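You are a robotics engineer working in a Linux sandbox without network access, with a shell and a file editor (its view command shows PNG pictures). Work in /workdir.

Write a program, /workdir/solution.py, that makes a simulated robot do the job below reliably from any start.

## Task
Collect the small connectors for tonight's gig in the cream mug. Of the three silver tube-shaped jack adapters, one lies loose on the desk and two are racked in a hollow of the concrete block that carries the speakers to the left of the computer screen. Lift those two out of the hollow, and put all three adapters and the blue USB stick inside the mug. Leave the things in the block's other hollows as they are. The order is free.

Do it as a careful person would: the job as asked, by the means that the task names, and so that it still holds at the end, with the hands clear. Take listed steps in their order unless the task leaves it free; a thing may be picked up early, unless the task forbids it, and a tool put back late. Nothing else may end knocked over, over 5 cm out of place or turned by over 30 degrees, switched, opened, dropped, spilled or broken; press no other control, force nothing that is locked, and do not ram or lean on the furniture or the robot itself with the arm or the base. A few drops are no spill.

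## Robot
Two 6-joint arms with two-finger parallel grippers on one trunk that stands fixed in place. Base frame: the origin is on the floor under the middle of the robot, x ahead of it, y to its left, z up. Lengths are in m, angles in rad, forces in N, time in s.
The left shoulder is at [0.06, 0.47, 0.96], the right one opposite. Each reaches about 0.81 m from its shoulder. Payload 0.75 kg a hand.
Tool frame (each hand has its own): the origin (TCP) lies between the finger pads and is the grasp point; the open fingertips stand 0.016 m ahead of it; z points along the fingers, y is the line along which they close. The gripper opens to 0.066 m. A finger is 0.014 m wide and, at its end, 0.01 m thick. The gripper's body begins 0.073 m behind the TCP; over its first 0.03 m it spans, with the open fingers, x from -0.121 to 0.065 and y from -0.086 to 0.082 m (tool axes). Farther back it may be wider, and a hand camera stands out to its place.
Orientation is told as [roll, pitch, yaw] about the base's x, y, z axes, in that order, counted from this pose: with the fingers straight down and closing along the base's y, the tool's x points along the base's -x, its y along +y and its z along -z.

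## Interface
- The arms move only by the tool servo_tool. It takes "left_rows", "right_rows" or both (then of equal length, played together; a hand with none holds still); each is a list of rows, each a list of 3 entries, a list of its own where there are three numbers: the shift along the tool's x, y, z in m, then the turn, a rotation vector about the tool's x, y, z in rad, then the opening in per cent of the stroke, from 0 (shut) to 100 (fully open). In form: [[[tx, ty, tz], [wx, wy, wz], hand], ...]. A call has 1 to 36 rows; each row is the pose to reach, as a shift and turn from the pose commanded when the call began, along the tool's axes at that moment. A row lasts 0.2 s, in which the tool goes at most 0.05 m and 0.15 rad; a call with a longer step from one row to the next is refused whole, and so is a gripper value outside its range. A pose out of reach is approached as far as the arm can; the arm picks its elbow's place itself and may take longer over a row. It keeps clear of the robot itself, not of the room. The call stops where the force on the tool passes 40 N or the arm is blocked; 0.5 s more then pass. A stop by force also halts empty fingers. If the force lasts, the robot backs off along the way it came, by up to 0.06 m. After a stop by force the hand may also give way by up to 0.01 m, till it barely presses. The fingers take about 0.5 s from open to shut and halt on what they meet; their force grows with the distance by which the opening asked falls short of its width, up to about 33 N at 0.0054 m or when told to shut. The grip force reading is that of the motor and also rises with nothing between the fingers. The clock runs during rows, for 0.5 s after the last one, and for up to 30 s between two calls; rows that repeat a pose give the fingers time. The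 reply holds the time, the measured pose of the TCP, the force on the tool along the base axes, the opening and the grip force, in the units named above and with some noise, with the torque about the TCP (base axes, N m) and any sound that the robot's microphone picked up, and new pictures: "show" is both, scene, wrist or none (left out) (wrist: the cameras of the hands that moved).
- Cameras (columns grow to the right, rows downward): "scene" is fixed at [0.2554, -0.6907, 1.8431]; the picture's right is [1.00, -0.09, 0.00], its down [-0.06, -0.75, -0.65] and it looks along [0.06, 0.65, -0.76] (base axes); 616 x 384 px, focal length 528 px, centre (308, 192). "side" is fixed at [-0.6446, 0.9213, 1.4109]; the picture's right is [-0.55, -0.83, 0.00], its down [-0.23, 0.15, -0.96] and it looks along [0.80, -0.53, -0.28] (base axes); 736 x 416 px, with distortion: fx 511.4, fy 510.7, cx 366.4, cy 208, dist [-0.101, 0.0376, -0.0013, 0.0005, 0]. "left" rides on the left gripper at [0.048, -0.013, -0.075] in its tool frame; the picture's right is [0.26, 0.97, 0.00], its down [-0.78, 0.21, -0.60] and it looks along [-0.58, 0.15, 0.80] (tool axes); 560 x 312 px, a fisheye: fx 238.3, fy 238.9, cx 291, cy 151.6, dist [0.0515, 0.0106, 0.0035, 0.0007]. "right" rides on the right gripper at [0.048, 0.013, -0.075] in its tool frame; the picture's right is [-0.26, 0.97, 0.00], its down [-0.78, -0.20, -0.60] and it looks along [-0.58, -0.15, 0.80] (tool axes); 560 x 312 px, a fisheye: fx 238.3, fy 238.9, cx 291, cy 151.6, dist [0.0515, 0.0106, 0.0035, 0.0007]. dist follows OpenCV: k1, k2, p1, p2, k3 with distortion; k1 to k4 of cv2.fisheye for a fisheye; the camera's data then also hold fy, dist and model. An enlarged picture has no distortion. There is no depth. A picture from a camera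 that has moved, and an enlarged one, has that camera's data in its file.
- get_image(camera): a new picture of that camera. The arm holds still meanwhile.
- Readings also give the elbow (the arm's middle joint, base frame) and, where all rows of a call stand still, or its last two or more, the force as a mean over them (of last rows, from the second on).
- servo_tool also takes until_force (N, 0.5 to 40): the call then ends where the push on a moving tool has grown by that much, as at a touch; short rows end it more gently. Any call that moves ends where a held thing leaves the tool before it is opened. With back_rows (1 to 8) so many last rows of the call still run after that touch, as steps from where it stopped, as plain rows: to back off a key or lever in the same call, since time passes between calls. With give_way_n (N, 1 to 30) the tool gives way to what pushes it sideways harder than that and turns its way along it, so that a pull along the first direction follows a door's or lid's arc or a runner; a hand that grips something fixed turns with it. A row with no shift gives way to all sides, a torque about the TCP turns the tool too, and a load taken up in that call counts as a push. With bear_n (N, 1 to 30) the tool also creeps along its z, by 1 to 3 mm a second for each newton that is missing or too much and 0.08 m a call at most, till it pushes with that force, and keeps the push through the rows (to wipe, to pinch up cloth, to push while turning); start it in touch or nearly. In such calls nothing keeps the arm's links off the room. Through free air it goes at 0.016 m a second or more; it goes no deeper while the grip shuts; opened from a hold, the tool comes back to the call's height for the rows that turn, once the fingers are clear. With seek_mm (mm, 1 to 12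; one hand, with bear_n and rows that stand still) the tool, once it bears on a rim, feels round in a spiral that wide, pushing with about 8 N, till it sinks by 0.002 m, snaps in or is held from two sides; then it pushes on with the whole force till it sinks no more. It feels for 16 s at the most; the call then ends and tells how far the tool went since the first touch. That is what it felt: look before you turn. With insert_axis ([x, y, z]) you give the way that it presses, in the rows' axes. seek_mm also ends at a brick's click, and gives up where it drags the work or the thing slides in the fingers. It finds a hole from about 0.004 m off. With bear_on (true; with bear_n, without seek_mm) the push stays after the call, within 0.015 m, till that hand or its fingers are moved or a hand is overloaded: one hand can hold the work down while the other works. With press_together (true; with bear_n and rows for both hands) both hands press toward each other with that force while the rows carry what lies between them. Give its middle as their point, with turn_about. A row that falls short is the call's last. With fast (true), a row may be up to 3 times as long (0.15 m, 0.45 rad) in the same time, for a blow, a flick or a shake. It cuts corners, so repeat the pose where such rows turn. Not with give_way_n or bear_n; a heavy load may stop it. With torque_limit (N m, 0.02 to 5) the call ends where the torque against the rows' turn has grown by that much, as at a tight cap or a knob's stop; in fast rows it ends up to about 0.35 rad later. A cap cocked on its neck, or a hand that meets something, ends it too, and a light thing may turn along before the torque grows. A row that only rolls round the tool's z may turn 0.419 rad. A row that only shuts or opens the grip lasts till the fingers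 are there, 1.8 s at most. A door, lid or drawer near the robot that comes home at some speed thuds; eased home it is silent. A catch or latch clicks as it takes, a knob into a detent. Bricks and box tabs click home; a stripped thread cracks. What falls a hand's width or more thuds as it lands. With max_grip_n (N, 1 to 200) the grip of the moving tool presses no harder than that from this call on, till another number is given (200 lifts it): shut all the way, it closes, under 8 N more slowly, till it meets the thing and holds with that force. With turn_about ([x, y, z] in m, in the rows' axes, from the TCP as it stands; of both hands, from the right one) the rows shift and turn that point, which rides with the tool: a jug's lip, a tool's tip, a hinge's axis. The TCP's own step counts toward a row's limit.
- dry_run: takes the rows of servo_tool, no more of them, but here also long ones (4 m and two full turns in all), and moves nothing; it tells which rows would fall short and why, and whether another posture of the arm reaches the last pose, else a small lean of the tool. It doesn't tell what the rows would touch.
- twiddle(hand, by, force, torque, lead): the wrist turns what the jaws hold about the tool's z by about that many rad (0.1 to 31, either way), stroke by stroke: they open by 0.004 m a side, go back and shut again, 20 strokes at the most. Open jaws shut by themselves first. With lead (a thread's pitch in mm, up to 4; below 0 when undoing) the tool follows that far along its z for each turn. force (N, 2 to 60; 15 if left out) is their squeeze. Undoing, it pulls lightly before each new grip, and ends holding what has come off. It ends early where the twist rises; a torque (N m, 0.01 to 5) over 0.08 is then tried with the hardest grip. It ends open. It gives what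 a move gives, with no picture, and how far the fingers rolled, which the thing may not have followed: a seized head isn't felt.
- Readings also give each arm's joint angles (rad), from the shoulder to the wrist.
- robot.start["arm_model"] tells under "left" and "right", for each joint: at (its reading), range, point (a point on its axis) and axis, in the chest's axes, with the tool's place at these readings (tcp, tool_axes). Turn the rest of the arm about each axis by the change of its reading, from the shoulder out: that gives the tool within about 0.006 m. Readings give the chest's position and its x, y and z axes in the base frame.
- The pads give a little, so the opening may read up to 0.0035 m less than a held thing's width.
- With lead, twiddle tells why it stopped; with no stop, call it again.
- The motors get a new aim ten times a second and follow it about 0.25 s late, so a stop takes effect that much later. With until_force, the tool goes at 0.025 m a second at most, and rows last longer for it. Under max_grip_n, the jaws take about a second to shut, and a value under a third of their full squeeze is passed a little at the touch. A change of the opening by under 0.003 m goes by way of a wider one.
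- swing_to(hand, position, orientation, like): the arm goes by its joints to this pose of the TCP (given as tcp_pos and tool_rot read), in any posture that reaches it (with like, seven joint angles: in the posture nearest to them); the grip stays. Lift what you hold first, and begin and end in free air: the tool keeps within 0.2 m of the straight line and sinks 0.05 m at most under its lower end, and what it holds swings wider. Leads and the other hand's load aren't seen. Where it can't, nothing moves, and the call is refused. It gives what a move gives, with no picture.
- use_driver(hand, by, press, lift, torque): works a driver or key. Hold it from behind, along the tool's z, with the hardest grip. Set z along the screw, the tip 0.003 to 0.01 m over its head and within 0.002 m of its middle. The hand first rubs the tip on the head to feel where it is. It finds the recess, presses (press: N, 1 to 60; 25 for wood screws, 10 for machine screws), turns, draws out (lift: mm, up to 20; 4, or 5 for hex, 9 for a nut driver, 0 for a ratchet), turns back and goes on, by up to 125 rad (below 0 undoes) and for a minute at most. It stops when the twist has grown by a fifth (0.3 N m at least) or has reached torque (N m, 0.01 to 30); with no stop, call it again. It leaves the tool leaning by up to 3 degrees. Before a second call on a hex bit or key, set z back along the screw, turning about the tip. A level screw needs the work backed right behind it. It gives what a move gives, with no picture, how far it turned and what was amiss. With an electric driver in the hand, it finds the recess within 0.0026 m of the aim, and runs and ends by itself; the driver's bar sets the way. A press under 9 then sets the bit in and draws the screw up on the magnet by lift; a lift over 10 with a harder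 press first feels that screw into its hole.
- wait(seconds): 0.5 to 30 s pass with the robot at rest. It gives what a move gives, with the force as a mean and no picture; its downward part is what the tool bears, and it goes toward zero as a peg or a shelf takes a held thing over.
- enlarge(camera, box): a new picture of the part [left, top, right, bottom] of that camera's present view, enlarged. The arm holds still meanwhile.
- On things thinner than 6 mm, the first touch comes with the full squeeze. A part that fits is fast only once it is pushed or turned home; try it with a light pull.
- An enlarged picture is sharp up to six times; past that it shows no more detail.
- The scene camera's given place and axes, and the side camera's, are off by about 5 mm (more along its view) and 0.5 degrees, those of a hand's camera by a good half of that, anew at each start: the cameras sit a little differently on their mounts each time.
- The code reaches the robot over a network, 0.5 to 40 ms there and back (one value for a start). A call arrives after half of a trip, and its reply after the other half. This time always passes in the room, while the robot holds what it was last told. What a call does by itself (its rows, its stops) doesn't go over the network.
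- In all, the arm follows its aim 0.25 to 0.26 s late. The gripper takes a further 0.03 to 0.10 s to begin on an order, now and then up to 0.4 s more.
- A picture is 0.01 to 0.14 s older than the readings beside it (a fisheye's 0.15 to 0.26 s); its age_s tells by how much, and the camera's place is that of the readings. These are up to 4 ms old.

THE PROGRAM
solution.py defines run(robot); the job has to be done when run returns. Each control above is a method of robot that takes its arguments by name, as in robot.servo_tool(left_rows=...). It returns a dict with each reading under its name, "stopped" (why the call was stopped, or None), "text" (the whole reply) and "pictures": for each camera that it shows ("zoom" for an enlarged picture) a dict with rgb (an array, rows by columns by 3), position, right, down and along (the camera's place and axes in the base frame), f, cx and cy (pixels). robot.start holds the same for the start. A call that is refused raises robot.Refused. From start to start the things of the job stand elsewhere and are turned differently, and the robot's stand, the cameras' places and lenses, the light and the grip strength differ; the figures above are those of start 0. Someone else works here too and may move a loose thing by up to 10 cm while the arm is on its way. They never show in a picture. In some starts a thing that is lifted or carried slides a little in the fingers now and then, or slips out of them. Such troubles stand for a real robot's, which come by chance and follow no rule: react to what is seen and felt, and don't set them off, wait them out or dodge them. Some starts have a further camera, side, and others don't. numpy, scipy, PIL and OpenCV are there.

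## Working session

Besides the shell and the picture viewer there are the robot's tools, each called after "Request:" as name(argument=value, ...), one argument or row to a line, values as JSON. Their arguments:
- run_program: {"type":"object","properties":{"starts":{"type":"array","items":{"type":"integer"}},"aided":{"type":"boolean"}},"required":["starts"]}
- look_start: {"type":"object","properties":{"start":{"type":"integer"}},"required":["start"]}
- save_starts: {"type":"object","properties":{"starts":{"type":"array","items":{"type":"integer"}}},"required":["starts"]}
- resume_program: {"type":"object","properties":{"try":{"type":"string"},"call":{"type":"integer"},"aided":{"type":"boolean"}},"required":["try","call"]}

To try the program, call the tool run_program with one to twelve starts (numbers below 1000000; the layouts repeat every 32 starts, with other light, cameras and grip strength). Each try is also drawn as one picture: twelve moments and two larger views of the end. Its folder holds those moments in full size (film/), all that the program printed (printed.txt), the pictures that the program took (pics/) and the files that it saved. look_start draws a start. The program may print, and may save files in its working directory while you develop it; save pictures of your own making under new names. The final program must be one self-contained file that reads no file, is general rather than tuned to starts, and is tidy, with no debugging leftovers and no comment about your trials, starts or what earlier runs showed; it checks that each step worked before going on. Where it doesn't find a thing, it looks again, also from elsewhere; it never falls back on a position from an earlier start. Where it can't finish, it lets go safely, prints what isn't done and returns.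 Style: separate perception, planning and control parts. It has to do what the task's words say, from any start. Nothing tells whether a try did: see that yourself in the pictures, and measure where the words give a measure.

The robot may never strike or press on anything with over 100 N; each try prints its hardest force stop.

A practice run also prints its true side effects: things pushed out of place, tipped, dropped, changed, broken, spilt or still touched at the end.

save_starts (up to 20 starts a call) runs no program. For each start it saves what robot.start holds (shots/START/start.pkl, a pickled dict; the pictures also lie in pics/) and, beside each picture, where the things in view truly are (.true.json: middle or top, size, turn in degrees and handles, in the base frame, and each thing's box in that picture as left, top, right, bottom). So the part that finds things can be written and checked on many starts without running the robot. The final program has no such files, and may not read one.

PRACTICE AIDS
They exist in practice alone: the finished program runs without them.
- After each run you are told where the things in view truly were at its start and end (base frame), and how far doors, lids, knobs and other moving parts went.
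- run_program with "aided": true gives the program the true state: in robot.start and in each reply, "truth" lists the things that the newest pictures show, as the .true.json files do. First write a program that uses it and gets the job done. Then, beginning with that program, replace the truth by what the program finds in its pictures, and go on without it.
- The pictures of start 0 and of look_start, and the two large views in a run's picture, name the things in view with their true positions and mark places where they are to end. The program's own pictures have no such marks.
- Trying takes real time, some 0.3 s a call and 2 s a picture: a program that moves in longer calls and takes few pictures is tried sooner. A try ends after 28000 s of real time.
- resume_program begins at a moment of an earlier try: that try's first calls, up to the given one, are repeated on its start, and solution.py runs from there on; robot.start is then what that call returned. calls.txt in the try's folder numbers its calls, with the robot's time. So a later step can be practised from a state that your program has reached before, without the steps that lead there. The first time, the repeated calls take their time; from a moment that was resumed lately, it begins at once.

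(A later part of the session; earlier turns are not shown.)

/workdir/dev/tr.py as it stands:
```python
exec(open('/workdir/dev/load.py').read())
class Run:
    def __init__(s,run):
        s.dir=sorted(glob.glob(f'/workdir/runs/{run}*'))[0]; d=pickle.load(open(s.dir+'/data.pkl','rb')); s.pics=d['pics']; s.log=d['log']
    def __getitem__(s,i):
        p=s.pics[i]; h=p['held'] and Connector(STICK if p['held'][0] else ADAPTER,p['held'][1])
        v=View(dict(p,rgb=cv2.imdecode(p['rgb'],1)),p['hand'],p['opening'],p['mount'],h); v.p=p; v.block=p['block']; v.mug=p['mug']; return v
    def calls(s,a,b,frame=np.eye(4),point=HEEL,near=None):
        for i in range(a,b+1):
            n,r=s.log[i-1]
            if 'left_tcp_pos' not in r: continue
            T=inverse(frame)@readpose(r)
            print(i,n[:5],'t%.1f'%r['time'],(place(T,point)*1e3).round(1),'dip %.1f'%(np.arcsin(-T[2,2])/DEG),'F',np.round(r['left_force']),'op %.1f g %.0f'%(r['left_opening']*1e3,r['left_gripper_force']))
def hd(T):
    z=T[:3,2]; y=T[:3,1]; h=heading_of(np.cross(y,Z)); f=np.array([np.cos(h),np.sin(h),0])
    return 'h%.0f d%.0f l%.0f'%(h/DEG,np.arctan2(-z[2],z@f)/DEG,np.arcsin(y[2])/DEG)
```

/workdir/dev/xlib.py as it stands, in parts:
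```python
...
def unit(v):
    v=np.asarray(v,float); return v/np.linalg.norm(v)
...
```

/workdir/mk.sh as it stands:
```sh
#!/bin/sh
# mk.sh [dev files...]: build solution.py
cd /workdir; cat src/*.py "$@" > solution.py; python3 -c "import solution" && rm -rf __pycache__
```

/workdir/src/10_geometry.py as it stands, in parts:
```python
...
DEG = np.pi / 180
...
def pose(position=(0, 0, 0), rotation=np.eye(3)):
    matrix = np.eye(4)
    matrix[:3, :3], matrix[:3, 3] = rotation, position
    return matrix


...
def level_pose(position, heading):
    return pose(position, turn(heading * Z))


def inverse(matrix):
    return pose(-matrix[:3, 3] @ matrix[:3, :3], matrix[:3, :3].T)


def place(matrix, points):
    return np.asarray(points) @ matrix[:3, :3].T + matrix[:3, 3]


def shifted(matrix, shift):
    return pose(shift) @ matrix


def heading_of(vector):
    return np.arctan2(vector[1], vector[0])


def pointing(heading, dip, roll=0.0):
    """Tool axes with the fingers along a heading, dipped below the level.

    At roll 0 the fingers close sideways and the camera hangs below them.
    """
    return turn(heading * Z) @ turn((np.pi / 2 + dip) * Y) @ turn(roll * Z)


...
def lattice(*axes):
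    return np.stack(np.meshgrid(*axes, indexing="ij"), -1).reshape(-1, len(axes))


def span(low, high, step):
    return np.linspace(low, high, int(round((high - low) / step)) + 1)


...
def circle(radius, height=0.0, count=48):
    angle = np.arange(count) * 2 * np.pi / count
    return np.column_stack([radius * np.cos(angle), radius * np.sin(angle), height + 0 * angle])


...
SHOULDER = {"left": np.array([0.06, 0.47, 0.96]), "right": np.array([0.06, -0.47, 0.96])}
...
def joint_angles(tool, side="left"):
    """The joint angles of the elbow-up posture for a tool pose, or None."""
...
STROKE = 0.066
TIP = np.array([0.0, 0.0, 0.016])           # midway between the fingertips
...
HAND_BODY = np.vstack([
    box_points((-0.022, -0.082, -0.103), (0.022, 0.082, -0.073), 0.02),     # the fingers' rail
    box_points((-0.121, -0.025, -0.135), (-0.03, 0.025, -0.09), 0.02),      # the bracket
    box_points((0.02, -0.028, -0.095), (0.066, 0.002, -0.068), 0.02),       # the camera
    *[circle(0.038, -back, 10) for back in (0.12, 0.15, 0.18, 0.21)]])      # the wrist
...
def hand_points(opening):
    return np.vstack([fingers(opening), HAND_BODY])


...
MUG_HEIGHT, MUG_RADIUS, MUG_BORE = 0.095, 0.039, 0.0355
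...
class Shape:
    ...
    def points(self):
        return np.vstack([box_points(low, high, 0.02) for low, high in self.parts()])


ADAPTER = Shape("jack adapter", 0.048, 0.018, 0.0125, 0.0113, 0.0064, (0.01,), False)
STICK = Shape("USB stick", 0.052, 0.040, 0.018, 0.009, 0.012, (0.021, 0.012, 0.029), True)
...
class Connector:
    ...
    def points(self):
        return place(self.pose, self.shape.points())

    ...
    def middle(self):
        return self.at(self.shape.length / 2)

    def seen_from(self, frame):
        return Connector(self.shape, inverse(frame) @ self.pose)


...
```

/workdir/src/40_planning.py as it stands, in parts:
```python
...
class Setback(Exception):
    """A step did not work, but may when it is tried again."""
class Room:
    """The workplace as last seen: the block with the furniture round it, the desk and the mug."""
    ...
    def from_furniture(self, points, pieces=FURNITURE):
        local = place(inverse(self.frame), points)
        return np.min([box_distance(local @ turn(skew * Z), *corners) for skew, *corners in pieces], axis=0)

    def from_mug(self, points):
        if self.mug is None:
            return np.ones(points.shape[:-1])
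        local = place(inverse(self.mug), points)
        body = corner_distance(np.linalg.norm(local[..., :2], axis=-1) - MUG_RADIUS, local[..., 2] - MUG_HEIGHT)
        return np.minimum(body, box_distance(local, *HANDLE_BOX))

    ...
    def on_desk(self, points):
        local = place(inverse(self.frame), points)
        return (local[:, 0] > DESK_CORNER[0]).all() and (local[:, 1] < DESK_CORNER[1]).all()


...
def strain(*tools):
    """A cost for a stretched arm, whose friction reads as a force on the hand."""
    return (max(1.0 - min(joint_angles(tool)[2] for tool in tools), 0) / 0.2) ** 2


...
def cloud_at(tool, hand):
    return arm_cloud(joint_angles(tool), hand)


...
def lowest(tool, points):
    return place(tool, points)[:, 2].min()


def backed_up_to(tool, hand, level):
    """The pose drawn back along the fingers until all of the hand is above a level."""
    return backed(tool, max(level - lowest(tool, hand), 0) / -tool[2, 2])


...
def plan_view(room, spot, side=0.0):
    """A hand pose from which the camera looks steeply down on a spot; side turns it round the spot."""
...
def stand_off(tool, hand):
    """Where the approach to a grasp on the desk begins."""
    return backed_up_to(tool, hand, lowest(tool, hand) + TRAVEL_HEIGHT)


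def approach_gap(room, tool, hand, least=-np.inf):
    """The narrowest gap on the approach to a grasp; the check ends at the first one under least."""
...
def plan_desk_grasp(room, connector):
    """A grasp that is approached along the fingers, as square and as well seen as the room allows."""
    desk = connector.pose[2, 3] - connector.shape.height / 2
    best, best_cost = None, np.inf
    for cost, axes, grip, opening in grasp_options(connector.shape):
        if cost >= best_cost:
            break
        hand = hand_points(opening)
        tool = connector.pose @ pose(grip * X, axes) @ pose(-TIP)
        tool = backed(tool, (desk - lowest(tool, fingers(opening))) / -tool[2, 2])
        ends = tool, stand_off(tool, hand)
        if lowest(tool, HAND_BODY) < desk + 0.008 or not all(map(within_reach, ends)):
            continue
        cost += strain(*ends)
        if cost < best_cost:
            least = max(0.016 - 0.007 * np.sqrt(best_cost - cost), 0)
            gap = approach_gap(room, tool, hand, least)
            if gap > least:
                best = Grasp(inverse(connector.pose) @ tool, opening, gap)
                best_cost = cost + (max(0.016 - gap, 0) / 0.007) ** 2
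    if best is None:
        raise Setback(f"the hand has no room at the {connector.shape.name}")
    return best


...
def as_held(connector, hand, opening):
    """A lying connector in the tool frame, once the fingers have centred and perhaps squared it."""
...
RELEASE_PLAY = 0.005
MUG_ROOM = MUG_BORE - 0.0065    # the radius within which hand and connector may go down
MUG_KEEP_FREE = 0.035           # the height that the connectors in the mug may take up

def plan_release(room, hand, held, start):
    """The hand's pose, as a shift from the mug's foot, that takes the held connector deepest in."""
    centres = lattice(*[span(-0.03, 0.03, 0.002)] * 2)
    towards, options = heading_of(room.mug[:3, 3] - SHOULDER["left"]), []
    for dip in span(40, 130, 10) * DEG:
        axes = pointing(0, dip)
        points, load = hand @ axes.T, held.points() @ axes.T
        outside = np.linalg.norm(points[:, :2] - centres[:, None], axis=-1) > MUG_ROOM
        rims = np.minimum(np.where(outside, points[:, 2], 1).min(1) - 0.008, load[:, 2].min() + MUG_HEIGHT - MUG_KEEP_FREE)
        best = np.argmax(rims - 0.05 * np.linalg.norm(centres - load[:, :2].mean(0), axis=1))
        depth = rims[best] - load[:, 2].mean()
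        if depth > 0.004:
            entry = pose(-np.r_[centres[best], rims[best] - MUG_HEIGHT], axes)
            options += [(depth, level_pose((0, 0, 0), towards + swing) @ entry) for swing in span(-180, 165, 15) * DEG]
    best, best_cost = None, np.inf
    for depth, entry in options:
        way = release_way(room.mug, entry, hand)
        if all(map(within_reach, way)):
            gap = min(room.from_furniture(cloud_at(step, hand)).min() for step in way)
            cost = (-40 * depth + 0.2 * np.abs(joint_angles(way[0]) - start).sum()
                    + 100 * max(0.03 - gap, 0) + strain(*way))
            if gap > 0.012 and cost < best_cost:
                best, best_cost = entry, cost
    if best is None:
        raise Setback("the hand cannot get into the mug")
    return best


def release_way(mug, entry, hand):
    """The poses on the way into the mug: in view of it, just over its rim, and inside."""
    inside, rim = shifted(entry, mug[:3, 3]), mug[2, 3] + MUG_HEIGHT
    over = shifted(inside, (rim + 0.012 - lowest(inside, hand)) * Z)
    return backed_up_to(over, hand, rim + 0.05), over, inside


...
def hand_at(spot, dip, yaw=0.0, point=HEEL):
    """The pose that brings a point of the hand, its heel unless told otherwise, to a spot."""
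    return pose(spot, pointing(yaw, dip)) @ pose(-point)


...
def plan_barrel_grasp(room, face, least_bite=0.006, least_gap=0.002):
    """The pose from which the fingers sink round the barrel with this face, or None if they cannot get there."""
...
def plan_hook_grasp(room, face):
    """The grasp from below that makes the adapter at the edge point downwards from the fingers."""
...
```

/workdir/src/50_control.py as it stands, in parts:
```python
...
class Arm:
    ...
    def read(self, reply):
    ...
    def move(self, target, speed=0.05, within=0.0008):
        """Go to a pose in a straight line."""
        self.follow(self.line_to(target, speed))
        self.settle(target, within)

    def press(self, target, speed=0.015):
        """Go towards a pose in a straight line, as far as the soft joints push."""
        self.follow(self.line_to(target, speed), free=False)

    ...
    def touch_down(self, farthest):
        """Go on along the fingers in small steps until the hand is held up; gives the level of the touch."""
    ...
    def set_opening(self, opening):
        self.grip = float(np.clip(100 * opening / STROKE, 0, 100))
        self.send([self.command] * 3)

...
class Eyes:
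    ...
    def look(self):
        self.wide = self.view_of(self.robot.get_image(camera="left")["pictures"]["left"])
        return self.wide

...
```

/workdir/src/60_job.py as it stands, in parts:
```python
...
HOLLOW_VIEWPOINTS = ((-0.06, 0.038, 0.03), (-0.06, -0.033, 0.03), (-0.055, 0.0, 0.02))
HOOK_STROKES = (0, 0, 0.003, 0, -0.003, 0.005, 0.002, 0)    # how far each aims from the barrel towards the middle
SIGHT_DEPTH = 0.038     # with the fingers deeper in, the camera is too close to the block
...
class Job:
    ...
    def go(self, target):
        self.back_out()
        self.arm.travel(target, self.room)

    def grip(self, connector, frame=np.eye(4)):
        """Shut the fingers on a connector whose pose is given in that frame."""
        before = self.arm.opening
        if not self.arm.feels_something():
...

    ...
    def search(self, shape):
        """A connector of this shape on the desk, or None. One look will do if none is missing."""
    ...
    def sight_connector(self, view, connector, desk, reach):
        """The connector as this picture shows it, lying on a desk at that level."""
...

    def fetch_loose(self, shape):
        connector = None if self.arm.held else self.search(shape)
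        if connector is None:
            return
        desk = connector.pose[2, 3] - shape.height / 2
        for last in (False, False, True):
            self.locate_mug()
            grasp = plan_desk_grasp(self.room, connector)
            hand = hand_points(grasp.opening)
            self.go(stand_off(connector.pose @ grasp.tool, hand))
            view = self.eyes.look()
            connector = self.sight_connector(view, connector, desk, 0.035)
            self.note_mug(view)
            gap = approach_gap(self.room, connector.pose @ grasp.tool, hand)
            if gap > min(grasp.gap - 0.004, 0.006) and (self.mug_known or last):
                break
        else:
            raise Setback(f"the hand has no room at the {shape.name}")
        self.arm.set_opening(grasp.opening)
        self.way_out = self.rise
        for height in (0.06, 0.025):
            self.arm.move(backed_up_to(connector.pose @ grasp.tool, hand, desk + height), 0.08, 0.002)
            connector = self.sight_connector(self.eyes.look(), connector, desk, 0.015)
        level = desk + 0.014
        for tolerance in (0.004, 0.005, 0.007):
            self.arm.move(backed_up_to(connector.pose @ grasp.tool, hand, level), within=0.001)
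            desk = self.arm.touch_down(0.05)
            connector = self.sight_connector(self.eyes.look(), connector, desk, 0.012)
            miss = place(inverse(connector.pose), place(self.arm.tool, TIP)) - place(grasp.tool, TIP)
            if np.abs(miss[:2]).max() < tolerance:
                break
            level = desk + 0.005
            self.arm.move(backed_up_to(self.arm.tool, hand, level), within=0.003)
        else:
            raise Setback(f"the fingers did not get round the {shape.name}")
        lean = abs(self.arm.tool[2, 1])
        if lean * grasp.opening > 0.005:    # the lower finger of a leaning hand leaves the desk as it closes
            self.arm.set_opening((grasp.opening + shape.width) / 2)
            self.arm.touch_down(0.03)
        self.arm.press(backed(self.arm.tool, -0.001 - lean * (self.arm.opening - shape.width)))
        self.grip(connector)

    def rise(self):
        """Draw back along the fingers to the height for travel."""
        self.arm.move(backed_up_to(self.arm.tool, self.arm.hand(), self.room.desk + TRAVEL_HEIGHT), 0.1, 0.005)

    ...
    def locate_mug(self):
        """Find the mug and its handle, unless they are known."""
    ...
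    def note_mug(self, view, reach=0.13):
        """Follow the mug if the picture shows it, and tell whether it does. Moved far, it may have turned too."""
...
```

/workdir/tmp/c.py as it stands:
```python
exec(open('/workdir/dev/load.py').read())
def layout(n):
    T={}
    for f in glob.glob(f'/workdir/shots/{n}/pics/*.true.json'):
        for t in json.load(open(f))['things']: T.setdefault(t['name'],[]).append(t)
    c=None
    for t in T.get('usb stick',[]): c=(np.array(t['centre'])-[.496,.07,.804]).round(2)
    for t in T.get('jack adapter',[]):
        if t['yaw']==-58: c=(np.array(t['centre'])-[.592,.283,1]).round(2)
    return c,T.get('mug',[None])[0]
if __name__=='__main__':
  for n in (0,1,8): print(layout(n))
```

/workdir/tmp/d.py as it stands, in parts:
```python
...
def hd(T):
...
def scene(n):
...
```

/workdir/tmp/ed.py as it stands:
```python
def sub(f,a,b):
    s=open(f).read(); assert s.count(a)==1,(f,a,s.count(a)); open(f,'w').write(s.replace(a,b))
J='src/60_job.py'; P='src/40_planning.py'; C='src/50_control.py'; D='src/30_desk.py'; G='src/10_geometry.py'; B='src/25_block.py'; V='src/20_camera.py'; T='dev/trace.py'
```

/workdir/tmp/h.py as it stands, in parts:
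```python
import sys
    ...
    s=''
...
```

```bash
cd /workdir; cat tmp/d.py; cat dev/load.py; cat dev/mklab.py; cat tmp/lab.py
```

```text
exec(open('/workdir/tmp/c.py').read().split("if __name__")[0])
def hd(T):
    z=T[:3,2]; x=T[:3,0]; y=T[:3,1]; h=heading_of(np.cross(y,Z)); f=np.array([np.cos(h),np.sin(h),0])
    return 'h%4.0f d%3.0f l%3.0f'%(h/DEG,np.arctan2(-z[2],z@f)/DEG,np.arcsin(y[2])/DEG)
def scene(n):
    c,m=layout(n); R=Room(trueblock(c)); a=m['yaw']*DEG
    R.mug=level_pose(np.r_[np.array(m['centre'][:2])-.019*np.array([np.cos(a),np.sin(a)]),.8],a); return c,R
if __name__=='__main__':
  for n in map(int,sys.argv[1:]):
    c,R=scene(n); out=[]; t=time.time()
    for sh,p in ((ADAPTER,[.424-.024,.13,.8057]),(STICK,[.496-.026,.07,.8045])):
        k=Connector(sh,pose(c+p))
        try:
            g=plan_desk_grasp(R,k); T=k.pose@g.tool; hand=hand_points(g.opening); S=backed_up_to(T,hand,.925)
            gap=min(R.near_clearance(cloud_at(s,hand)) for s in straight_line(S,T,.02,first=True))
            held=as_held(k,T,.012); hand=np.vstack([hand_points(sh.width+RELEASE_PLAY),held.points()]); e=plan_release(R,hand,held,joint_angles(S)); w=release_way(R.mug,e,hand)
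            r=plan_route(R,joint_angles(S),joint_angles(w[0]),hand); tips=np.array([place(tool_pose(j),TIP) for j in r])
            out.append('%s o%2.0f gap%3.0f > %s z%2.0f n%2d x%3.0f|'%(hd(T),g.opening*1e3,gap*1e3,hd(e),place(e,held.middle())[2]*1e3,len(r),(tips[:,0].min()-.295-c[0])*1e3))
        except Setback as s: out.append(str(s))
    try:
        f=np.array([.003,.019,.006]); g=plan_barrel_grasp(R,f,.006); held=as_held(Connector(ADAPTER,pose(f)),g.tool,.012)
        e=plan_release(R,np.vstack([hand_points(.0175),held.points()]),held,joint_angles(R.block@hand_at([-.1,0,.02],.3)))
        out.append('%s > %s z%2.0f'%(hd(g.tool),hd(e),place(e,held.middle())[2]*1e3))
        out.append(hd(plan_hook_grasp(R,[-.006,0,.006]).tool))
    except Setback as s: out.append(str(s))
    v=plan_view(R,R.spot(-.15,-.19))
    print(n,*out,'v',hd(v) if v is not None else None,'%.0fs'%(time.time()-t))
import glob,pickle,sys,time,json
sys.path.insert(0,'/workdir/dev'); from sheet import sheet
for _f in sorted(glob.glob('/workdir/src/*.py')): exec(compile(open(_f).read(),_f,'exec'))
np.set_printoptions(precision=4,suppress=True,linewidth=170)
def oldview(p,mount=np.eye(4)): return View(p,pose(p['tcp'],p['R']),p['open'],mount)
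def readpose(r,side='left'): return pose(r[side+'_tcp_pos'],Rotation.from_euler('xyz',r[side+'_tool_rot']).as_matrix()@FINGERS_DOWN)
def six(T): return np.r_[T[:3,3]*1e3,turn_vector(T[:3,:3])/DEG].round(1)
def draw(v,curves,k=2,col=(0,255,0),im=None,gamma=1,r=1):
    if im is None: im=cv2.resize((255*(v.rgb/255)**gamma).astype(np.uint8),None,fx=k,fy=k,interpolation=cv2.INTER_CUBIC)
    for u in np.vstack(curves):
        if np.all(abs(u)<1e4): cv2.circle(im,tuple(np.round((u+.5)*k-.5).astype(int).tolist()),r,col,-1)
    return im
def load(run):
    d=pickle.load(open(glob.glob(f'/workdir/runs/{run}*/data.pkl')[0],'rb')); V=[]
    for p in d['pics']:
        v=View(p,readpose(p['reply']),p['reply']['left_opening'],d['mount']) if p['cam']=='left' else View(p)
        v.tag=p['tag']; v.pic=p; v.zoom=p.get('model') is None; v.truth=p['reply'].get('truth',[]); V.append(v)
    return d,V
def img(v): return v.rgb.astype(np.uint8)
def trueblock(c): return level_pose(np.array([.743,.219,.994])+c+turn(28*DEG*Z)@[-.13,.1069,0],28*DEG)
def truefaces(truth,B0):
    o=[]
    for t in truth:
        if t['name']=='jack adapter' and t['centre'][2]>.95:
            a=np.radians(t['yaw']+90); o.append(np.r_[place(inverse(B0),np.array(t['centre'])-.024*np.array([np.cos(a),np.sin(a),0]))[:2]*1e3,t['yaw']+62].round(1))
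    return o
# mklab.py RUN PIC script.py : builds solution.py that restores the state of that picture and runs lab(job)
import sys,os
exec(open('/workdir/dev/tr.py').read())
R=Run(sys.argv[1]); p=R.pics[int(sys.argv[2])]
L=lambda a:None if a is None else np.round(a,6).tolist()
s=f'''
def run(robot):
    global SPY,JOB
    SPY=Spy(robot); JOB=job=Job(SPY)
    job.eyes.mount=np.array({L(p['mount'])}); job.room=Room(np.array({L(p['block'])}))
    mug={L(p['mug'])}
    if mug: job.room.mug=np.array(mug); job.mug_known=True
    held={(bool(p['held'][0]),L(p['held'][1])) if p['held'] else None}
    if held: job.arm.held=Connector(STICK if held[0] else ADAPTER,np.array(held[1])); job.arm.grip=0.0
    try: lab(job)
    finally:
        open('trace.txt','w').write('\\n'.join(LOG)+'\\n'); pickle.dump(dict(pics=SPY.pics,log=SPY.log),open('data.pkl','wb'))
'''
open('/workdir/tmp/labrun.py','w').write(s)
os.system(f'/workdir/mk.sh dev/trace.py {sys.argv[3]} tmp/labrun.py')
print('picture was call',p['call'],R.dir)
def lab(job):
    job.way_out=job.leave_hollow
    job.wanted={ADAPTER:2,STICK:0}
    for _ in range(2):
        job.persist(job.fetch_racked); job.persist(job.deliver)
    job.persist(job.stand_clear)
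```

```bash
cd /workdir; python3 tmp/h.py 044 20 36 "[.692,.283,1]" | cut -c1-170; echo; python3 tmp/h.py 044 84 96 "[.692,.283,1]" | cut -c1-170; echo;  python3 tmp/h.py 044 186 232 "[.692,.283,1]" | cut -c1-170
```

```text
20 tip [-13.9 -26.8  19.4] mid [-34.3 -20.9  25.1]  [-33.5 -18.   26.5] y-16 t104 [ 88.8 -31.    6.5] y0 t90 [ 1.  0. -2.]
22 tip [ 51.7 -31.1  18.4] mid [ 31.3 -25.2  24.3]  [ 31.8 -21.   25.5] y-15 t105 [ 88.8 -31.    6.5] y0 t90 [ 7. -4. -2.]
23 tip [ 51.7 -29.4  19.2] mid [ 31.3 -23.6  25. ]  [ 31.4 -19.7  26.5] y-15 t105 [ 88.8 -31.    6.5] y0 t90 [ 6. -3. -3.]
25 tip [ 51.6 -29.   18.4] mid [ 31.2 -23.2  24.2]  [ 31.8 -21.   25.5] y-16 t105 [ 88.8 -31.    6.5] y0 t90 [ 7. -5. -3.]
26 tip [ 51.6 -29.1  19. ] mid [ 31.2 -23.3  24.7]  [ 31.8 -21.   25.5] y-16 t105 [ 88.8 -31.    6.5] y0 t90 [10. -7. -2.]
27 tip [ 51.2 -29.6  20.8] mid [ 30.8 -23.7  26.4]  [ 31.8 -21.   27.5] y-16 t104 [ 88.8 -31.    6.5] y0 t90 [ 6. -3. -2.]
29 tip [ 80.9 -28.9  19.3] mid [ 60.5 -23.1  25.1]  [ 60.9 -19.5  25.5] y-15 t105 [ 88.8 -31.    6.5] y0 t90 [-2.  2. -1.]
30 tip [ 80.8 -28.6  18.4] mid [ 60.4 -22.8  24.2]  [ 60.9 -19.5  25.5] y-15 t105 [ 88.8 -31.    6.5] y0 t90 [-4.  5. -1.]
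31 tip [ 80.8 -29.7  19.4] mid [ 60.4 -23.8  25.1]  [ 60.4 -20.4  26.5] y-15 t105 [ 88.8 -31.    6.5] y0 t90 [ 7. -4. -1.]
32 tip [ 82.  -31.9  13.5] mid [ 62.  -26.   20.6]  [ 62.6 -22.7  22.5] y-16 t108 [ 88.8 -31.    6.5] y0 t90 [ 9. -6. -8.]
33 tip [ 29.2 -29.3   7.3] mid [  9.3 -23.5  14.5]  [  9.4 -22.7  16.5] y-16 t108 [ 88.8 -31.    6.5] y0 t90 [ 16. -10.  -6.]
34 tip [ 29.8 -31.7  24.9] mid [  9.8 -25.9  32.1]  [  9.8 -24.1  33.5] y-16 t107 [ 88.8 -31.    6.5] y0 t90 [10. -7.  0.]
35 tip [ 31.8 -29.6  20.6] mid [ 11.9 -23.9  27.9]  [ 12.1 -21.9  29.5] y-16 t108 [ 88.8 -31.    6.5] y0 t90 [ 1. -1. -1.]

84 tip [ 52.  -26.2  19.6] mid [ 31.4 -21.2  25.4]  [ 31.9 -16.6  27.5] y-13 t102 [ 87.9 -30.5   6.5] y0 t90 [-2.  0. -2.]
86 tip [ 52.7 -27.8  18. ] mid [ 32.1 -22.7  23.8]  [ 33.1 -20.6  25.5] y-14 t102 [ 87.9 -30.5   6.5] y0 t90 [ 6. -3. -3.]
87 tip [ 52.2 -26.6  19.1] mid [ 31.5 -21.5  24.9]  [ 32.7 -19.3  26.5] y-14 t103 [ 87.9 -30.5   6.5] y0 t90 [-1.  1. -2.]
88 tip [ 51.8 -26.6  19.5] mid [ 31.2 -21.5  25.3]  [ 31.8 -18.8  27.5] y-14 t103 [ 87.9 -30.5   6.5] y0 t90 [ 3. -2. -2.]
90 tip [ 82.8 -26.9  18.5] mid [ 62.2 -21.8  24.3]  [ 62.2 -19.1  26.5] y-14 t103 [ 87.9 -30.5   6.5] y0 t90 [ 6. -4. -3.]
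91 tip [ 83.4 -27.5  22.9] mid [ 62.8 -22.3  28.6]  [ 63.6 -18.7  30.5] y-14 t103 [ 87.9 -30.5   6.5] y0 t90 [ 7. -5. -1.]
92 tip [ 83.8 -26.   21.3] mid [ 63.2 -20.9  27.2]  [ 63.2 -17.3  28.5] y-14 t103 [ 87.9 -30.5   6.5] y0 t90 [ 0. -1. -2.]
93 tip [ 84.4 -27.2  10. ] mid [ 64.2 -22.1  17.2]  [ 64.5 -19.2  19.5] y-14 t107 [ 87.9 -30.5   6.5] y0 t90 [ 2. -2. -9.]
94 tip [ 30.7 -27.4   7.1] mid [ 10.5 -22.3  14.3]  [ 10.3 -20.9  16.5] y-14 t107 [ 87.4 -31.4   6.5] y2 t90 [ 19. -12.  -6.]
95 tip [ 33.  -26.6  20.8] mid [ 12.9 -21.6  28. ]  [ 13.  -20.1  30.5] y-14 t107 [ 87.4 -31.4   6.5] y2 t90 [ 6. -4. -2.]

186 tip [ 48.8 -24.2  19.1] mid [ 28.  -19.8  24.9]  [ 28.8 -16.   27.5] y-19 t103 [ 84.8 -30.    6.5] y2 t90 [-1.  1. -2.]
187 tip [ 48.5 -25.7  21.8] mid [ 27.7 -21.2  27.5]  [ 28.3 -16.9  29.5] y-19 t102 [ 84.8 -30.    6.5] y2 t90 [ 8. -6. -0.]
188 tip [ 48.4 -25.5  21.6] mid [ 27.7 -21.1  27.3]  [ 28.3 -16.9  29.5] y-19 t102 [ 84.8 -30.    6.5] y2 t90 [ 8. -6. -0.]
190 tip [ 49.1 -24.5  18.3] mid [ 28.3 -20.1  24.1]  [ 28.7 -18.3  25.5] y-19 t103 [ 84.8 -30.    6.5] y2 t90 [-4.  2. -2.]
191 tip [ 48.1 -25.2  18.8] mid [ 27.3 -20.7  24.6]  [ 27.4 -18.7  26.5] y-19 t103 [ 84.8 -30.    6.5] y2 t90 [-5.  4. -0.]
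193 tip [ 85.8 -23.7  19.5] mid [ 65.  -19.4  25.3]  [ 65.  -16.   26.5] y-19 t103 [ 84.8 -30.    6.5] y2 t90 [-10.   5.  -4.]
194 tip [ 85.6 -23.9  20.1] mid [ 64.8 -19.6  25.9]  [ 65.  -16.   27.5] y-19 t103 [ 84.8 -30.    6.5] y2 t90 [ 0.  1. -2.]
195 tip [ 85.3 -25.2  21.9] mid [ 64.5 -20.7  27.6]  [ 65.4 -17.4  28.5] y-19 t103 [ 84.8 -30.    6.5] y2 t90 [ 2. -1. -2.]
196 tip [ 85.7 -24.9   9.1] mid [ 65.4 -20.6  16.4]  [ 65.4 -17.4  18.5] y-21 t107 [ 84.8 -30.    6.5] y2 t90 [-1.  0. -8.]
197 tip [ 35.5 -26.7   6.8] mid [ 15.2 -22.3  14.1]  [ 15.7 -21.5  15.5] y-21 t107 [ 84.3 -30.8   6.5] y4 t90 [ 20. -11.  -6.]
198 tip [ 37.1 -25.   18.7] mid [ 16.8 -20.7  26. ]  [ 17.1 -18.9  27.5] y-21 t107 [ 84.3 -30.8   6.5] y4 t90 [-2.  2. -3.]
199 tip [ 37.8 -24.9  22.6] mid [ 17.4 -20.5  29.9]  [ 18.4 -18.5  31.5] y-21 t107 [ 84.3 -30.8   6.5] y4 t90 [ 6. -4. -2.]
200 tip [ 32.5 -25.   24.8] mid [ 12.2 -20.5  32. ]  [ 12.6 -18.8  33.5] y-21 t107 [ 84.3 -30.8   6.5] y4 t90 [ 4. -2. -0.]
201 tip [-12.5 -25.5  26.5] mid [-32.8 -21.   33.8]  [-32.6 -20.8  35.5] y-21 t107 [ 84.3 -30.8   6.5] y4 t90 [ 2. -2. -2.]
202 tip [-25.7  38.6  11.3] mid [-42.7  38.6  25.2]  [-42.4  37.6  27.5] y-19 t127 [ 84.3 -30.8   6.5] y4 t90 [ 2. -0. -1.]
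205 tip [-26.7 -34.3  13.9] mid [-43.7 -34.2  27.9]  [-36.5 -32.3  32.5] y-19 t126 [ 84.3 -30.8   6.5] y4 t90 [-14.  14.  -6.]
208 tip [-20.5   0.2  -1.4] mid [-37.5   0.2  12.6]  [-37.4   2.2  12.5] y-18 t126 [ 84.3 -30.8   6.5] y4 t90 [ 8. -7.  0.]
211 tip [-22.4   0.3   4.5] mid [-39.5   0.4  18.4]  [-38.3   2.7  19.5] y-18 t126 [ 84.3 -30.8   6.5] y4 t90 [-2.  3. -2.]
212 tip [-14.7 -25.6  15.6] mid [-35.3 -20.5  21.5]  [-35.2 -17.1  19.5] y-21 t103 [ 84.3 -30.8   6.5] y4 t90 [-1.  1. -2.]
213 tip [-14.2 -25.9  20.7] mid [-34.7 -20.7  26.5]  [-34.8 -16.2  24.5] y-20 t103 [ 84.3 -30.8   6.5] y4 t90 [ 3. -2. -1.]
214 tip [-14.6 -25.6  17.4] mid [-35.2 -20.5  23.3]  [-34.8 -16.2  20.5] y-20 t103 [ 84.3 -30.8   6.5] y4 t90 [ 2. -2. -2.]
215 tip [-14.1 -25.4  17.7] mid [-34.6 -20.2  23.6]  [-34.8 -16.2  20.5] y-20 t103 [ 84.3 -30.8   6.5] y4 t90 [ 0.  0. -2.]
217 tip [-14.5 -25.4  19.2] mid [-35.1 -20.2  25. ]  [-34.3 -17.6  26.5] y-21 t103 [ 84.3 -30.8   6.5] y4 t90 [ 0. -1. -2.]
219 tip [ 52.7 -28.6  20.7] mid [ 32.1 -23.3  26.5]  [ 32.7 -19.3  28.5] y-21 t103 [ 84.3 -30.8   6.5] y4 t90 [ 7. -4. -1.]
220 tip [ 53.4 -26.5  15.7] mid [ 32.8 -21.5  21.6]  [ 33.7 -17.5  23.5] y-21 t103 [ 84.3 -30.8   6.5] y4 t90 [-6.  5. -2.]
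221 tip [ 53.  -27.9  21.1] mid [ 32.3 -22.8  26.9]  [ 33.2 -18.4  28.5] y-21 t102 [ 84.3 -30.8   6.5] y4 t90 [-2.  1. -1.]
223 tip [ 52.6 -29.   18.6] mid [ 32.  -23.9  24.5]  [ 32.7 -21.5  26.5] y-21 t103 [ 84.3 -30.8   6.5] y4 t90 [ 8. -3. -2.]
224 tip [ 52.9 -27.7  19.8] mid [ 32.3 -22.6  25.6]  [ 33.1 -20.6  27.5] y-21 t103 [ 84.3 -30.8   6.5] y4 t90 [ 6. -3. -2.]
226 tip [ 83.8 -26.1  19. ] mid [ 63.2 -21.1  24.9]  [ 64.1 -17.8  26.5] y-21 t103 [ 84.3 -30.8   6.5] y4 t90 [ 2. -1. -2.]
227 tip [ 83.8 -27.7  18.2] mid [ 63.2 -22.7  24.1]  [ 64.  -20.   25.5] y-21 t103 [ 84.3 -30.8   6.5] y4 t90 [ 4. -3. -2.]
228 tip [ 83.3 -28.1  18.9] mid [ 62.7 -23.1  24.7]  [ 62.7 -20.5  26.5] y-21 t103 [ 84.3 -30.8   6.5] y4 t90 [ 2. -1. -2.]
229 tip [ 84.7 -28.9   8.9] mid [ 64.6 -23.8  16.1]  [ 64.4 -21.4  18.5] y-23 t107 [ 84.3 -30.8   6.5] y4 t90 [ 1. -2. -9.]
230 tip [ 32.4 -24.8   7.2] mid [ 12.2 -19.9  14.4]  [ 12.6 -18.8  16.5] y-23 t107 [ 38.2 -32.4   6.5] y0 t90 [ 20. -11.  -6.]
231 tip [ 31.5 -28.   19.8] mid [ 11.4 -23.   27.1]  [ 12.1 -21.9  29.5] y-23 t107 [ 38.2 -32.4   6.5] y0 t90 [12. -8. -0.]
```

```bash
cd /workdir; cat tmp/cov.py; echo ----; cat tmp/c.py; echo ----; for r in 033 034 036 037 039 043; do python3 dev/events.py $r | cut -d'|' -f1 | grep -v "moves: *$" | cut -c1-150; done
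```

```text
exec(open('/workdir/tmp/d.py').read().split("\nif __name__=='__main__':\n  for")[0])
import multiprocessing as mp
n=int(sys.argv[1]); c,R=scene(n)
grasp_options=functools.cache(grasp_options)
def one(a):
    x,y,h=a; k=Connector(ADAPTER,level_pose(R.spot(x,y)+.0057*Z,h)@pose(-.024*X))
    if min(R.from_mug(k.points()).min(),R.from_furniture(k.points()).min())<0: return '-'
    try: g=plan_desk_grasp(R,k)
    except Setback: return 'X'
    sk=abs(np.arcsin(np.clip(g.tool[0,1],-1,1)))/DEG
    return 'L' if g.opening>=STROKE else 'low'[0] if (g.tool[:3,:3]@unit(TIP-CAMERA))[2]>-.52 else str(int(round(sk/15)))
xs=[0,-.03,-.06,-.1,-.14,-.2]; ys=[-.03,-.06,-.1,-.14,-.18,-.22,-.26,-.3]; hs=np.array([0,60,120,210])*DEG
jobs=[(x,y,h) for x in xs for y in ys for h in hs]
with mp.Pool(2) as p: r=np.array(p.map(one,jobs,4)).reshape(len(xs),len(ys),-1)
print('layout',n,(place(inverse(R.frame),R.mug[:3,3])[:2]*1e3).round(),'X',(r=='X').sum())
print('     ',*['%4d'%(y*1e3) for y in ys])
for x,row in zip(xs,r): print('%5d'%(x*1e3),*[''.join(q) for q in row])
----
exec(open('/workdir/dev/load.py').read())
def layout(n):
    T={}
    for f in glob.glob(f'/workdir/shots/{n}/pics/*.true.json'):
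        for t in json.load(open(f))['things']: T.setdefault(t['name'],[]).append(t)
    c=None
    for t in T.get('usb stick',[]): c=(np.array(t['centre'])-[.496,.07,.804]).round(2)
    for t in T.get('jack adapter',[]):
        if t['yaw']==-58: c=(np.array(t['centre'])-[.592,.283,1]).round(2)
    return c,T.get('mug',[None])[0]
if __name__=='__main__':
  for n in (0,1,8): print(layout(n))
----
033_start1 in: !jju moves: 119:j[524 130]>[13 88] 
034_start1 in: jjju moves: 204:u[596  70]>[ 2 -8] 234:u[597  58]>[ -1 -10] 
034_start101 in: jjju moves: 41:j[615 299]>[-6 -2] 170:u[496 120]>[-79  50] 
034_start104 in: jjju moves: 13:m[343  56]>[ 30 -87] 
034_start113 in: jjju moves: 175:j[474 130]>[ 1 -7] 221:u[546  70]>[  1 -10] 
034_start116 in: jjju moves: 99:j[744 381]>[-7 -3] 143:j[574 230]>[ 59 -16] 
034_start122 in: jjju moves: 129:j[424 130]>[ 0 -7] 
036_start167 in: jjju moves: 147:j[474 130]>[ 0 -6] 
036_start169 in: jjju moves: 123:j[524 180]>[-49 -49] 
036_start175 in: jjju moves: 192:u[546  70]>[ 0 -6] 
037_start179 in: jjju moves: 136:j[474 130]>[-40  59] 
037_start183 in: jjju moves: 181:u[546  70]>[ 0 -6] 
037_start184 in: !jju moves: 43:j[592 233]>[76 48] 
037_start185 in: !jju moves: 44:j[692 283]>[54 22] 
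039_start190 in: !jju moves: 34:j[592 283]>[93 11] 
039_start194 in: jjju moves: 27:j[642 333]>[41  1] 82:j[684 333]>[-5 -4] 
039_start196 in: jjju moves: 133:j[474 130]>[-4  7] 
039_start197 in: jjju moves: 48:j[615 300]>[-7  0] 
039_start201 in: jjju moves: 46:j[714 302]>[-6 -3] 151:j[524 180]>[-4 -5] 
039_start203 in: jjju moves: 183:u[496  70]>[-17  67] 
039_start204 in: jjju moves: 26:m[456 -52]>[ 49 -29] 
039_start209 in: jjju moves: 101:j[645 281]>[-6 -3] 
043_start208 in: jjju moves: 14:m[477 374]>[  7 -70] 
043_start210 in: jjju moves: 191:u[546 120]>[-18  52] 214:u[528 172]>[-1 -6] 
043_start213 in: j!ju moves: 43:j[614 250]>[71 22] 
043_start217 in: j!ju moves: 55:j[714 250]>[58 15] 246:j[734 243]>[-6 -3] 
043_start219 in: jjju moves: 147:j[474 180]>[ 1 -6] 
043_start225 in: jjju moves: 274:u[597  66]>[ -2 -13] 
```

```bash
cd /workdir
cat > dev/mc.py <<'E'
# mc.py N out : desk planner under random moves of adapter, stick or mug
exec(open('/workdir/tmp/d.py').read().split("\nif __name__=='__main__':\n  for")[0])
import multiprocessing as mp
SC={n:scene(n) for n in range(32)}
def case(seed):
    rng=np.random.default_rng(seed)
    while True:
        n=int(rng.integers(32)); c,R0=SC[n]; R=Room(R0.block); R.mug=R0.mug
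        K=[Connector(ADAPTER,pose(c+[.424-.024,.13,.8057])),Connector(STICK,pose(c+[.496-.026,.07,.8045]))]
        w=int(rng.integers(3)); a=rng.uniform(0,2*np.pi); d=rng.uniform(.04,.1)*np.array([np.cos(a),np.sin(a),0])
        if w<2: K[w]=Connector(K[w].shape,shifted(K[w].pose,d))
        else: R.mug=shifted(R.mug,d)
        rim=place(R.mug,circle(.04,.05))
        if min(min(R.from_mug(k.points()).min(),R.from_furniture(k.points()).min()) for k in K)<.005: continue
        if not all(R.on_desk(p) for p in [k.points() for k in K]+[rim]) or R.from_furniture(rim).min()<.005: continue
        if np.linalg.norm(K[0].middle()-K[1].middle())<.04: continue
        return n,w,d,R,K
def one(seed):
    n,w,d,R,K=case(seed); out=[]
    for k in K:
        t=time.process_time()
        try:
            g=plan_desk_grasp(R,k); T=k.pose@g.tool; s='%s o%.0f gap%.0f'%(hd(T),g.opening*1e3,g.gap*1e3); gap=g.gap
            if g.opening<STROKE:
                held=as_held(k,T,.012); hand=np.vstack([hand_points(k.shape.width+RELEASE_PLAY),held.points()]); plan_release(R,hand,held,joint_angles(T))
        except Setback as e: s=str(e); gap=-1
        out.append((gap,s,time.process_time()-t,(place(inverse(R.frame),k.middle())[:2]*1e3).round(),(place(inverse(R.mug),k.middle())[:2]*1e3).round()))
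    return seed,n,'jum'[w],(d[:2]*1e3).round(),out
if __name__=='__main__':
    with mp.Pool(2) as p: r=p.map(one,range(int(sys.argv[1])),4)
    pickle.dump(r,open(sys.argv[2],'wb'))
    g=np.array([min(o[0] for o in x[4]) for x in r])
    print('fail',(g<0).mean(),'gap<4',(g<.004).mean(),'gap<8',(g<.008).mean(),'cpu',np.mean([o[2] for x in r for o in x[4]]))
    for x in r:
        for k,o in zip('ju',x[4]):
            if o[0]<.006: print(*x[:4],k,o[1],o[3],'mug %.0f'%np.linalg.norm(o[4]))
E
python3 dev/mc.py 200 tmp/mc0.pkl
```

```text
fail 0.05 gap<4 0.075 gap<8 0.1 cpu 2.1058776894275013
5 21 m [ 25. -66.] u the hand cannot get into the mug [ -82. -182.] mug 223
13 28 m [ 54. -70.] j the hand cannot get into the mug [-154. -122.] mug 266
13 28 m [ 54. -70.] u the hand cannot get into the mug [ -82. -182.] mug 212
41 21 m [  5. -47.] u the hand cannot get into the mug [ -82. -182.] mug 210
47 3 m [  2. -68.] u the hand cannot get into the mug [ -82. -182.] mug 228
49 1 u [-53. -35.] u h 180 d 95 l 20 o36 gap2 [-135. -217.] mug 83
50 25 m [ 37. -63.] j the hand cannot get into the mug [-154. -122.] mug 271
50 25 m [ 37. -63.] u the hand cannot get into the mug [ -82. -182.] mug 224
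61 13 u [ 11. -80.] u the hand has no room at the USB stick [ -71. -262.] mug 83
74 11 j [ -1. -98.] j h  90 d130 l  4 o66 gap4 [-155. -220.] mug 71
90 20 u [-30. -65.] u h 135 d126 l 16 o47 gap1 [-112. -247.] mug 70
94 1 j [ 20. -81.] j h-165 d 85 l 20 o34 gap5 [-134. -203.] mug 82
119 13 m [-10. -89.] u the hand cannot get into the mug [ -82. -182.] mug 198
124 28 m [ 22. -96.] j the hand cannot get into the mug [-154. -122.] mug 291
124 28 m [ 22. -96.] u the hand cannot get into the mug [ -82. -182.] mug 246
150 10 u [-33. -77.] u h-165 d 90 l 20 o40 gap2 [-115. -260.] mug 100
158 13 m [ 14. -74.] u the hand cannot get into the mug [ -82. -182.] mug 175
160 1 u [-52. -33.] u h 180 d 95 l 20 o36 gap3 [-134. -215.] mug 83
166 29 m [40. 72.] u h 165 d100 l 16 o40 gap4 [ -82. -182.] mug 104
191 3 m [ 12. -44.] u the hand cannot get into the mug [ -82. -182.] mug 202
```

```bash
cd /workdir; cp -r src tmp/src_c10a; cat > tmp/e.py <<'E'
exec(open('tmp/ed.py').read())
sub(J,"HOOK_STROKES = (0, 0, 0.003, 0, -0.003, 0.005, 0.002, 0)    # how far each aims from the barrel towards the middle",
      "HOOK_STROKES = 3 * (0, 0.003, 0.0015, 0.005, -0.002)    # how far each aims from the barrel towards the middle")
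s=open(J).read()
a=s.index("    def fetch_loose(self, shape):"); b=s.index("    def rise(self):")
s=s[:a]+'''    def fetch_loose(self, shape):
        connector = None if self.arm.held else self.search(shape)
        if connector:
            self.pick_up(*self.line_up(connector))

    def line_up(self, connector):
        """Bring the hand over a connector, in a way that leaves it room: gives the connector and the grasp."""
        for last in (False, False, True):
            self.locate_mug()
            grasp, before = plan_desk_grasp(self.room, connector), connector.middle()
            hand = hand_points(grasp.opening)
            self.go(stand_off(connector.pose @ grasp.tool, hand))
            view = self.eyes.look()
            connector = self.sight_connector(view, connector, connector.ground(), 0.035)
            drift = connector.middle() - before
            if not self.note_mug(view) and np.linalg.norm(drift) < 0.015:    # an error of the readings shifts both
                self.room.mug = shifted(self.room.mug, drift)
            gap = approach_gap(self.room, connector.pose @ grasp.tool, hand)
            if gap > 0 if last else gap > min(grasp.gap - 0.002, 0.006) and self.mug_known:
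                return connector, grasp
        raise Setback(f"the hand has no room at the {connector.shape.name}")

    def pick_up(self, connector, grasp):
        """Steer the fingers down round a connector, without turning the hand, and shut them."""
        shape, desk, hand = connector.shape, connector.ground(), hand_points(grasp.opening)
        axes, tip = (connector.pose @ grasp.tool)[:3, :3], place(grasp.tool, TIP)

        def above(level):
            return backed_up_to(pose(place(connector.pose, tip), axes) @ pose(-TIP), hand, level)

        self.arm.set_opening(grasp.opening)
        self.way_out = self.rise
        for height in (0.06, 0.025):
            self.arm.move(above(desk + height), 0.08, 0.002)
            connector = self.sight_connector(self.eyes.look(), connector, desk, 0.015)
        level = desk + 0.014
        for tolerance in (0.004, 0.005, 0.007):
            self.arm.move(above(level), within=0.001)
            desk = self.arm.touch_down(0.05)
            connector = self.sight_connector(self.eyes.look(), connector, desk, 0.012)
            miss = place(inverse(connector.pose), place(self.arm.tool, TIP)) - tip
            if np.abs(miss[:2]).max() < tolerance:
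                break
            level = desk + 0.005
            self.arm.move(backed_up_to(self.arm.tool, hand, level), within=0.003)
        else:
            raise Setback(f"the fingers did not get round the {shape.name}")
        lean = abs(self.arm.tool[2, 1])
        if lean * grasp.opening > 0.005:    # the lower finger of a leaning hand leaves the desk as it closes
            self.arm.set_opening((grasp.opening + shape.width) / 2)
        self.arm.press(shifted(self.arm.tool, -(0.001 + lean * (grasp.opening - shape.width)) * Z))
        self.grip(connector)

'''+s[b:]
open(J,'w').write(s)
sub(G,'''    def seen_from(self, frame):''','''    def ground(self):
        """The level on which it lies."""
        return self.pose[2, 3] - self.shape.height / 2

    def seen_from(self, frame):''')
sub(P,"    desk = connector.pose[2, 3] - connector.shape.height / 2\n    best, best_cost = None, np.inf\n","    desk, best, best_cost = connector.ground(), None, np.inf\n")
s=open(P).read()
a=s.index("def plan_release("); b=s.index("def release_way(")
s=s[:a]+'''def mug_entries(hand, held, dips, guarded):
    """For each dip, the hand's pose that takes the held connector deepest into a mug, and that depth.

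    The pose counts from the mug's foot. Out to the guarded radius, the hand stays over the rim.
    """
    centres = lattice(*[span(-0.03, 0.03, 0.002)] * 2)
    for dip in dips:
        axes = pointing(0, dip)
        points, load = hand @ axes.T, held.points() @ axes.T
        radii = np.linalg.norm(points[:, :2] - centres[:, None], axis=-1)
        rims = np.where((radii > MUG_ROOM) & (radii < guarded), points[:, 2], 1).min(1) - 0.008
        rims = np.minimum(rims, load[:, 2].min() + MUG_HEIGHT - MUG_KEEP_FREE)
        best = np.argmax(rims - 0.05 * np.linalg.norm(centres - load[:, :2].mean(0), axis=1))
        depth = rims[best] - load[:, 2].mean()
        if depth > 0.004:
            yield pose(-np.r_[centres[best], rims[best] - MUG_HEIGHT], axes), depth


def plan_release(room, hand, held, start):
    """The hand's pose for letting go, as a shift from the mug's foot.

    A far mug is reached only with a flat hand, whose body then sinks beside it.
    """
    towards = heading_of(room.mug[:3, 3] - SHOULDER["left"])
    for dips, guarded in ((span(40, 130, 10), np.inf), (span(20, 160, 5), MUG_RADIUS + 0.02)):
        options = []
        for (entry, depth), swing in itertools.product(mug_entries(hand, held, dips * DEG, guarded), span(-180, 170, 10) * DEG):
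            entry = level_pose((0, 0, 0), towards + swing) @ entry
            way = release_way(room.mug, entry, hand)
            if all(map(within_reach, way)):
                body = place(way[-1], HAND_BODY)
                gap = min(room.from_furniture(cloud_at(step, hand)).min() for step in way)
                if gap > 0.012 and room.from_mug(body).min() > 0.007 and body[:, 2].min() > room.desk + 0.025:
                    options.append((-40 * depth + 0.2 * np.abs(joint_angles(way[0]) - start).sum()
                                    + 100 * max(0.03 - gap, 0) + strain(*way), entry))
        if options:
            return min(options, key=lambda option: option[0])[1]
    raise Setback("the hand cannot get into the mug")


'''+s[b:]
open(P,'w').write(s)
E
python3 tmp/e.py; ./mk.sh dev/trace.py; cat > tmp/m.py <<'E'
exec(open('/workdir/tmp/d.py').read().split("\nif __name__=='__main__':\n  for")[0])
ds=[]
for n in range(32):
    c,R=scene(n); ds.append(round(np.linalg.norm((R.mug[:3,3]-SHOULDER['left'])[:2])*1e3))
print(sorted(zip(ds,range(32))))
c,R=scene(28); m0=R.mug.copy(); u=unit((m0[:3,3]-SHOULDER['left'])*[1,1,0])
H=[]
f=np.array([.003,.019,.006]); g=plan_barrel_grasp(R,f,.006); H.append(as_held(Connector(ADAPTER,pose(f)),g.tool,.012))
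g=plan_hook_grasp(R,[-.006,0,.006]); H.append(as_held(Connector(ADAPTER,pose([-.006,0,.006])),g.tool,.012))
for sh,p in ((ADAPTER,[.424-.024,.13,.8057]),(STICK,[.496-.026,.07,.8045])):
    k=Connector(sh,pose(c+p)); g=plan_desk_grasp(R,k); H.append(as_held(k,k.pose@g.tool,.012))
for D in (.66,.70,.72,.74,.76,.78,.80,.82):
    R.mug=m0.copy(); R.mug[:2,3]=(SHOULDER['left']+u*D)[:2]; out=[]; t=time.time()
    for h in H:
        hand=np.vstack([hand_points(h.shape.width+RELEASE_PLAY),h.points()])
        try:
            e=plan_release(R,hand,h,joint_angles(R.block@hand_at([-.1,0,.02],.3))); out.append('%s z%2.0f b%3.0f|'%(hd(e),place(e,h.middle())[2]*1e3,lowest(e,HAND_BODY)*1e3))
        except Setback as s: out.append('-----------------------|')
    print(D,R.mug[:2,3].round(2),*out,'v',plan_view(R,R.mug[:3,3]+.04*Z) is not None,'%.0fs'%(time.time()-t))
E
python3 tmp/m.py
```

```text
[(431, 16), (517, 8), (534, 2), (536, 17), (552, 15), (570, 10), (570, 30), (570, 31), (571, 19), (573, 11), (573, 26), (580, 1), (581, 29), (591, 18), (593, 4), (607, 9), (608, 0), (615, 27), (617, 14), (620, 22), (626, 5), (637, 12), (639, 7), (643, 13), (645, 23), (650, 20), (651, 24), (656, 28), (660, 21), (661, 3), (677, 6), (693, 25)]
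0.66 [ 0.44 -0.07] h -25 d 50 l  0 z76 b107| h -35 d 50 l  0 z64 b107| h -35 d 50 l  0 z76 b107| h -35 d 50 l  0 z78 b107| v True 2s
0.7 [ 0.46 -0.1 ] h -55 d 50 l  0 z76 b107| h -35 d 40 l  0 z81 b103| h -45 d 40 l  0 z89 b103| h -35 d 40 l  0 z93 b103| v True 2s
0.72 [ 0.48 -0.12] h -45 d 40 l  0 z87 b 99| h -45 d 40 l  0 z81 b103| h -55 d 40 l  0 z89 b103| h -55 d 40 l  0 z93 b103| v True 3s
0.74 [ 0.49 -0.13] h -55 d 40 l  0 z87 b 99| h -55 d 40 l  0 z81 b103| h -45 d 25 l  0 z89 b 77| h -45 d 30 l  0 z92 b 83| v True 5s
0.76 [ 0.5  -0.15] -----------------------| h -45 d 25 l  0 z86 b 78| h -45 d 25 l  0 z89 b 77| h -55 d 30 l  0 z92 b 83| v True 5s
0.78 [ 0.51 -0.17] -----------------------| -----------------------| -----------------------| -----------------------| v True 5s
0.8 [ 0.52 -0.18] -----------------------| -----------------------| -----------------------| -----------------------| v True 6s
0.82 [ 0.53 -0.2 ] -----------------------| -----------------------| -----------------------| -----------------------| v True 6s
```

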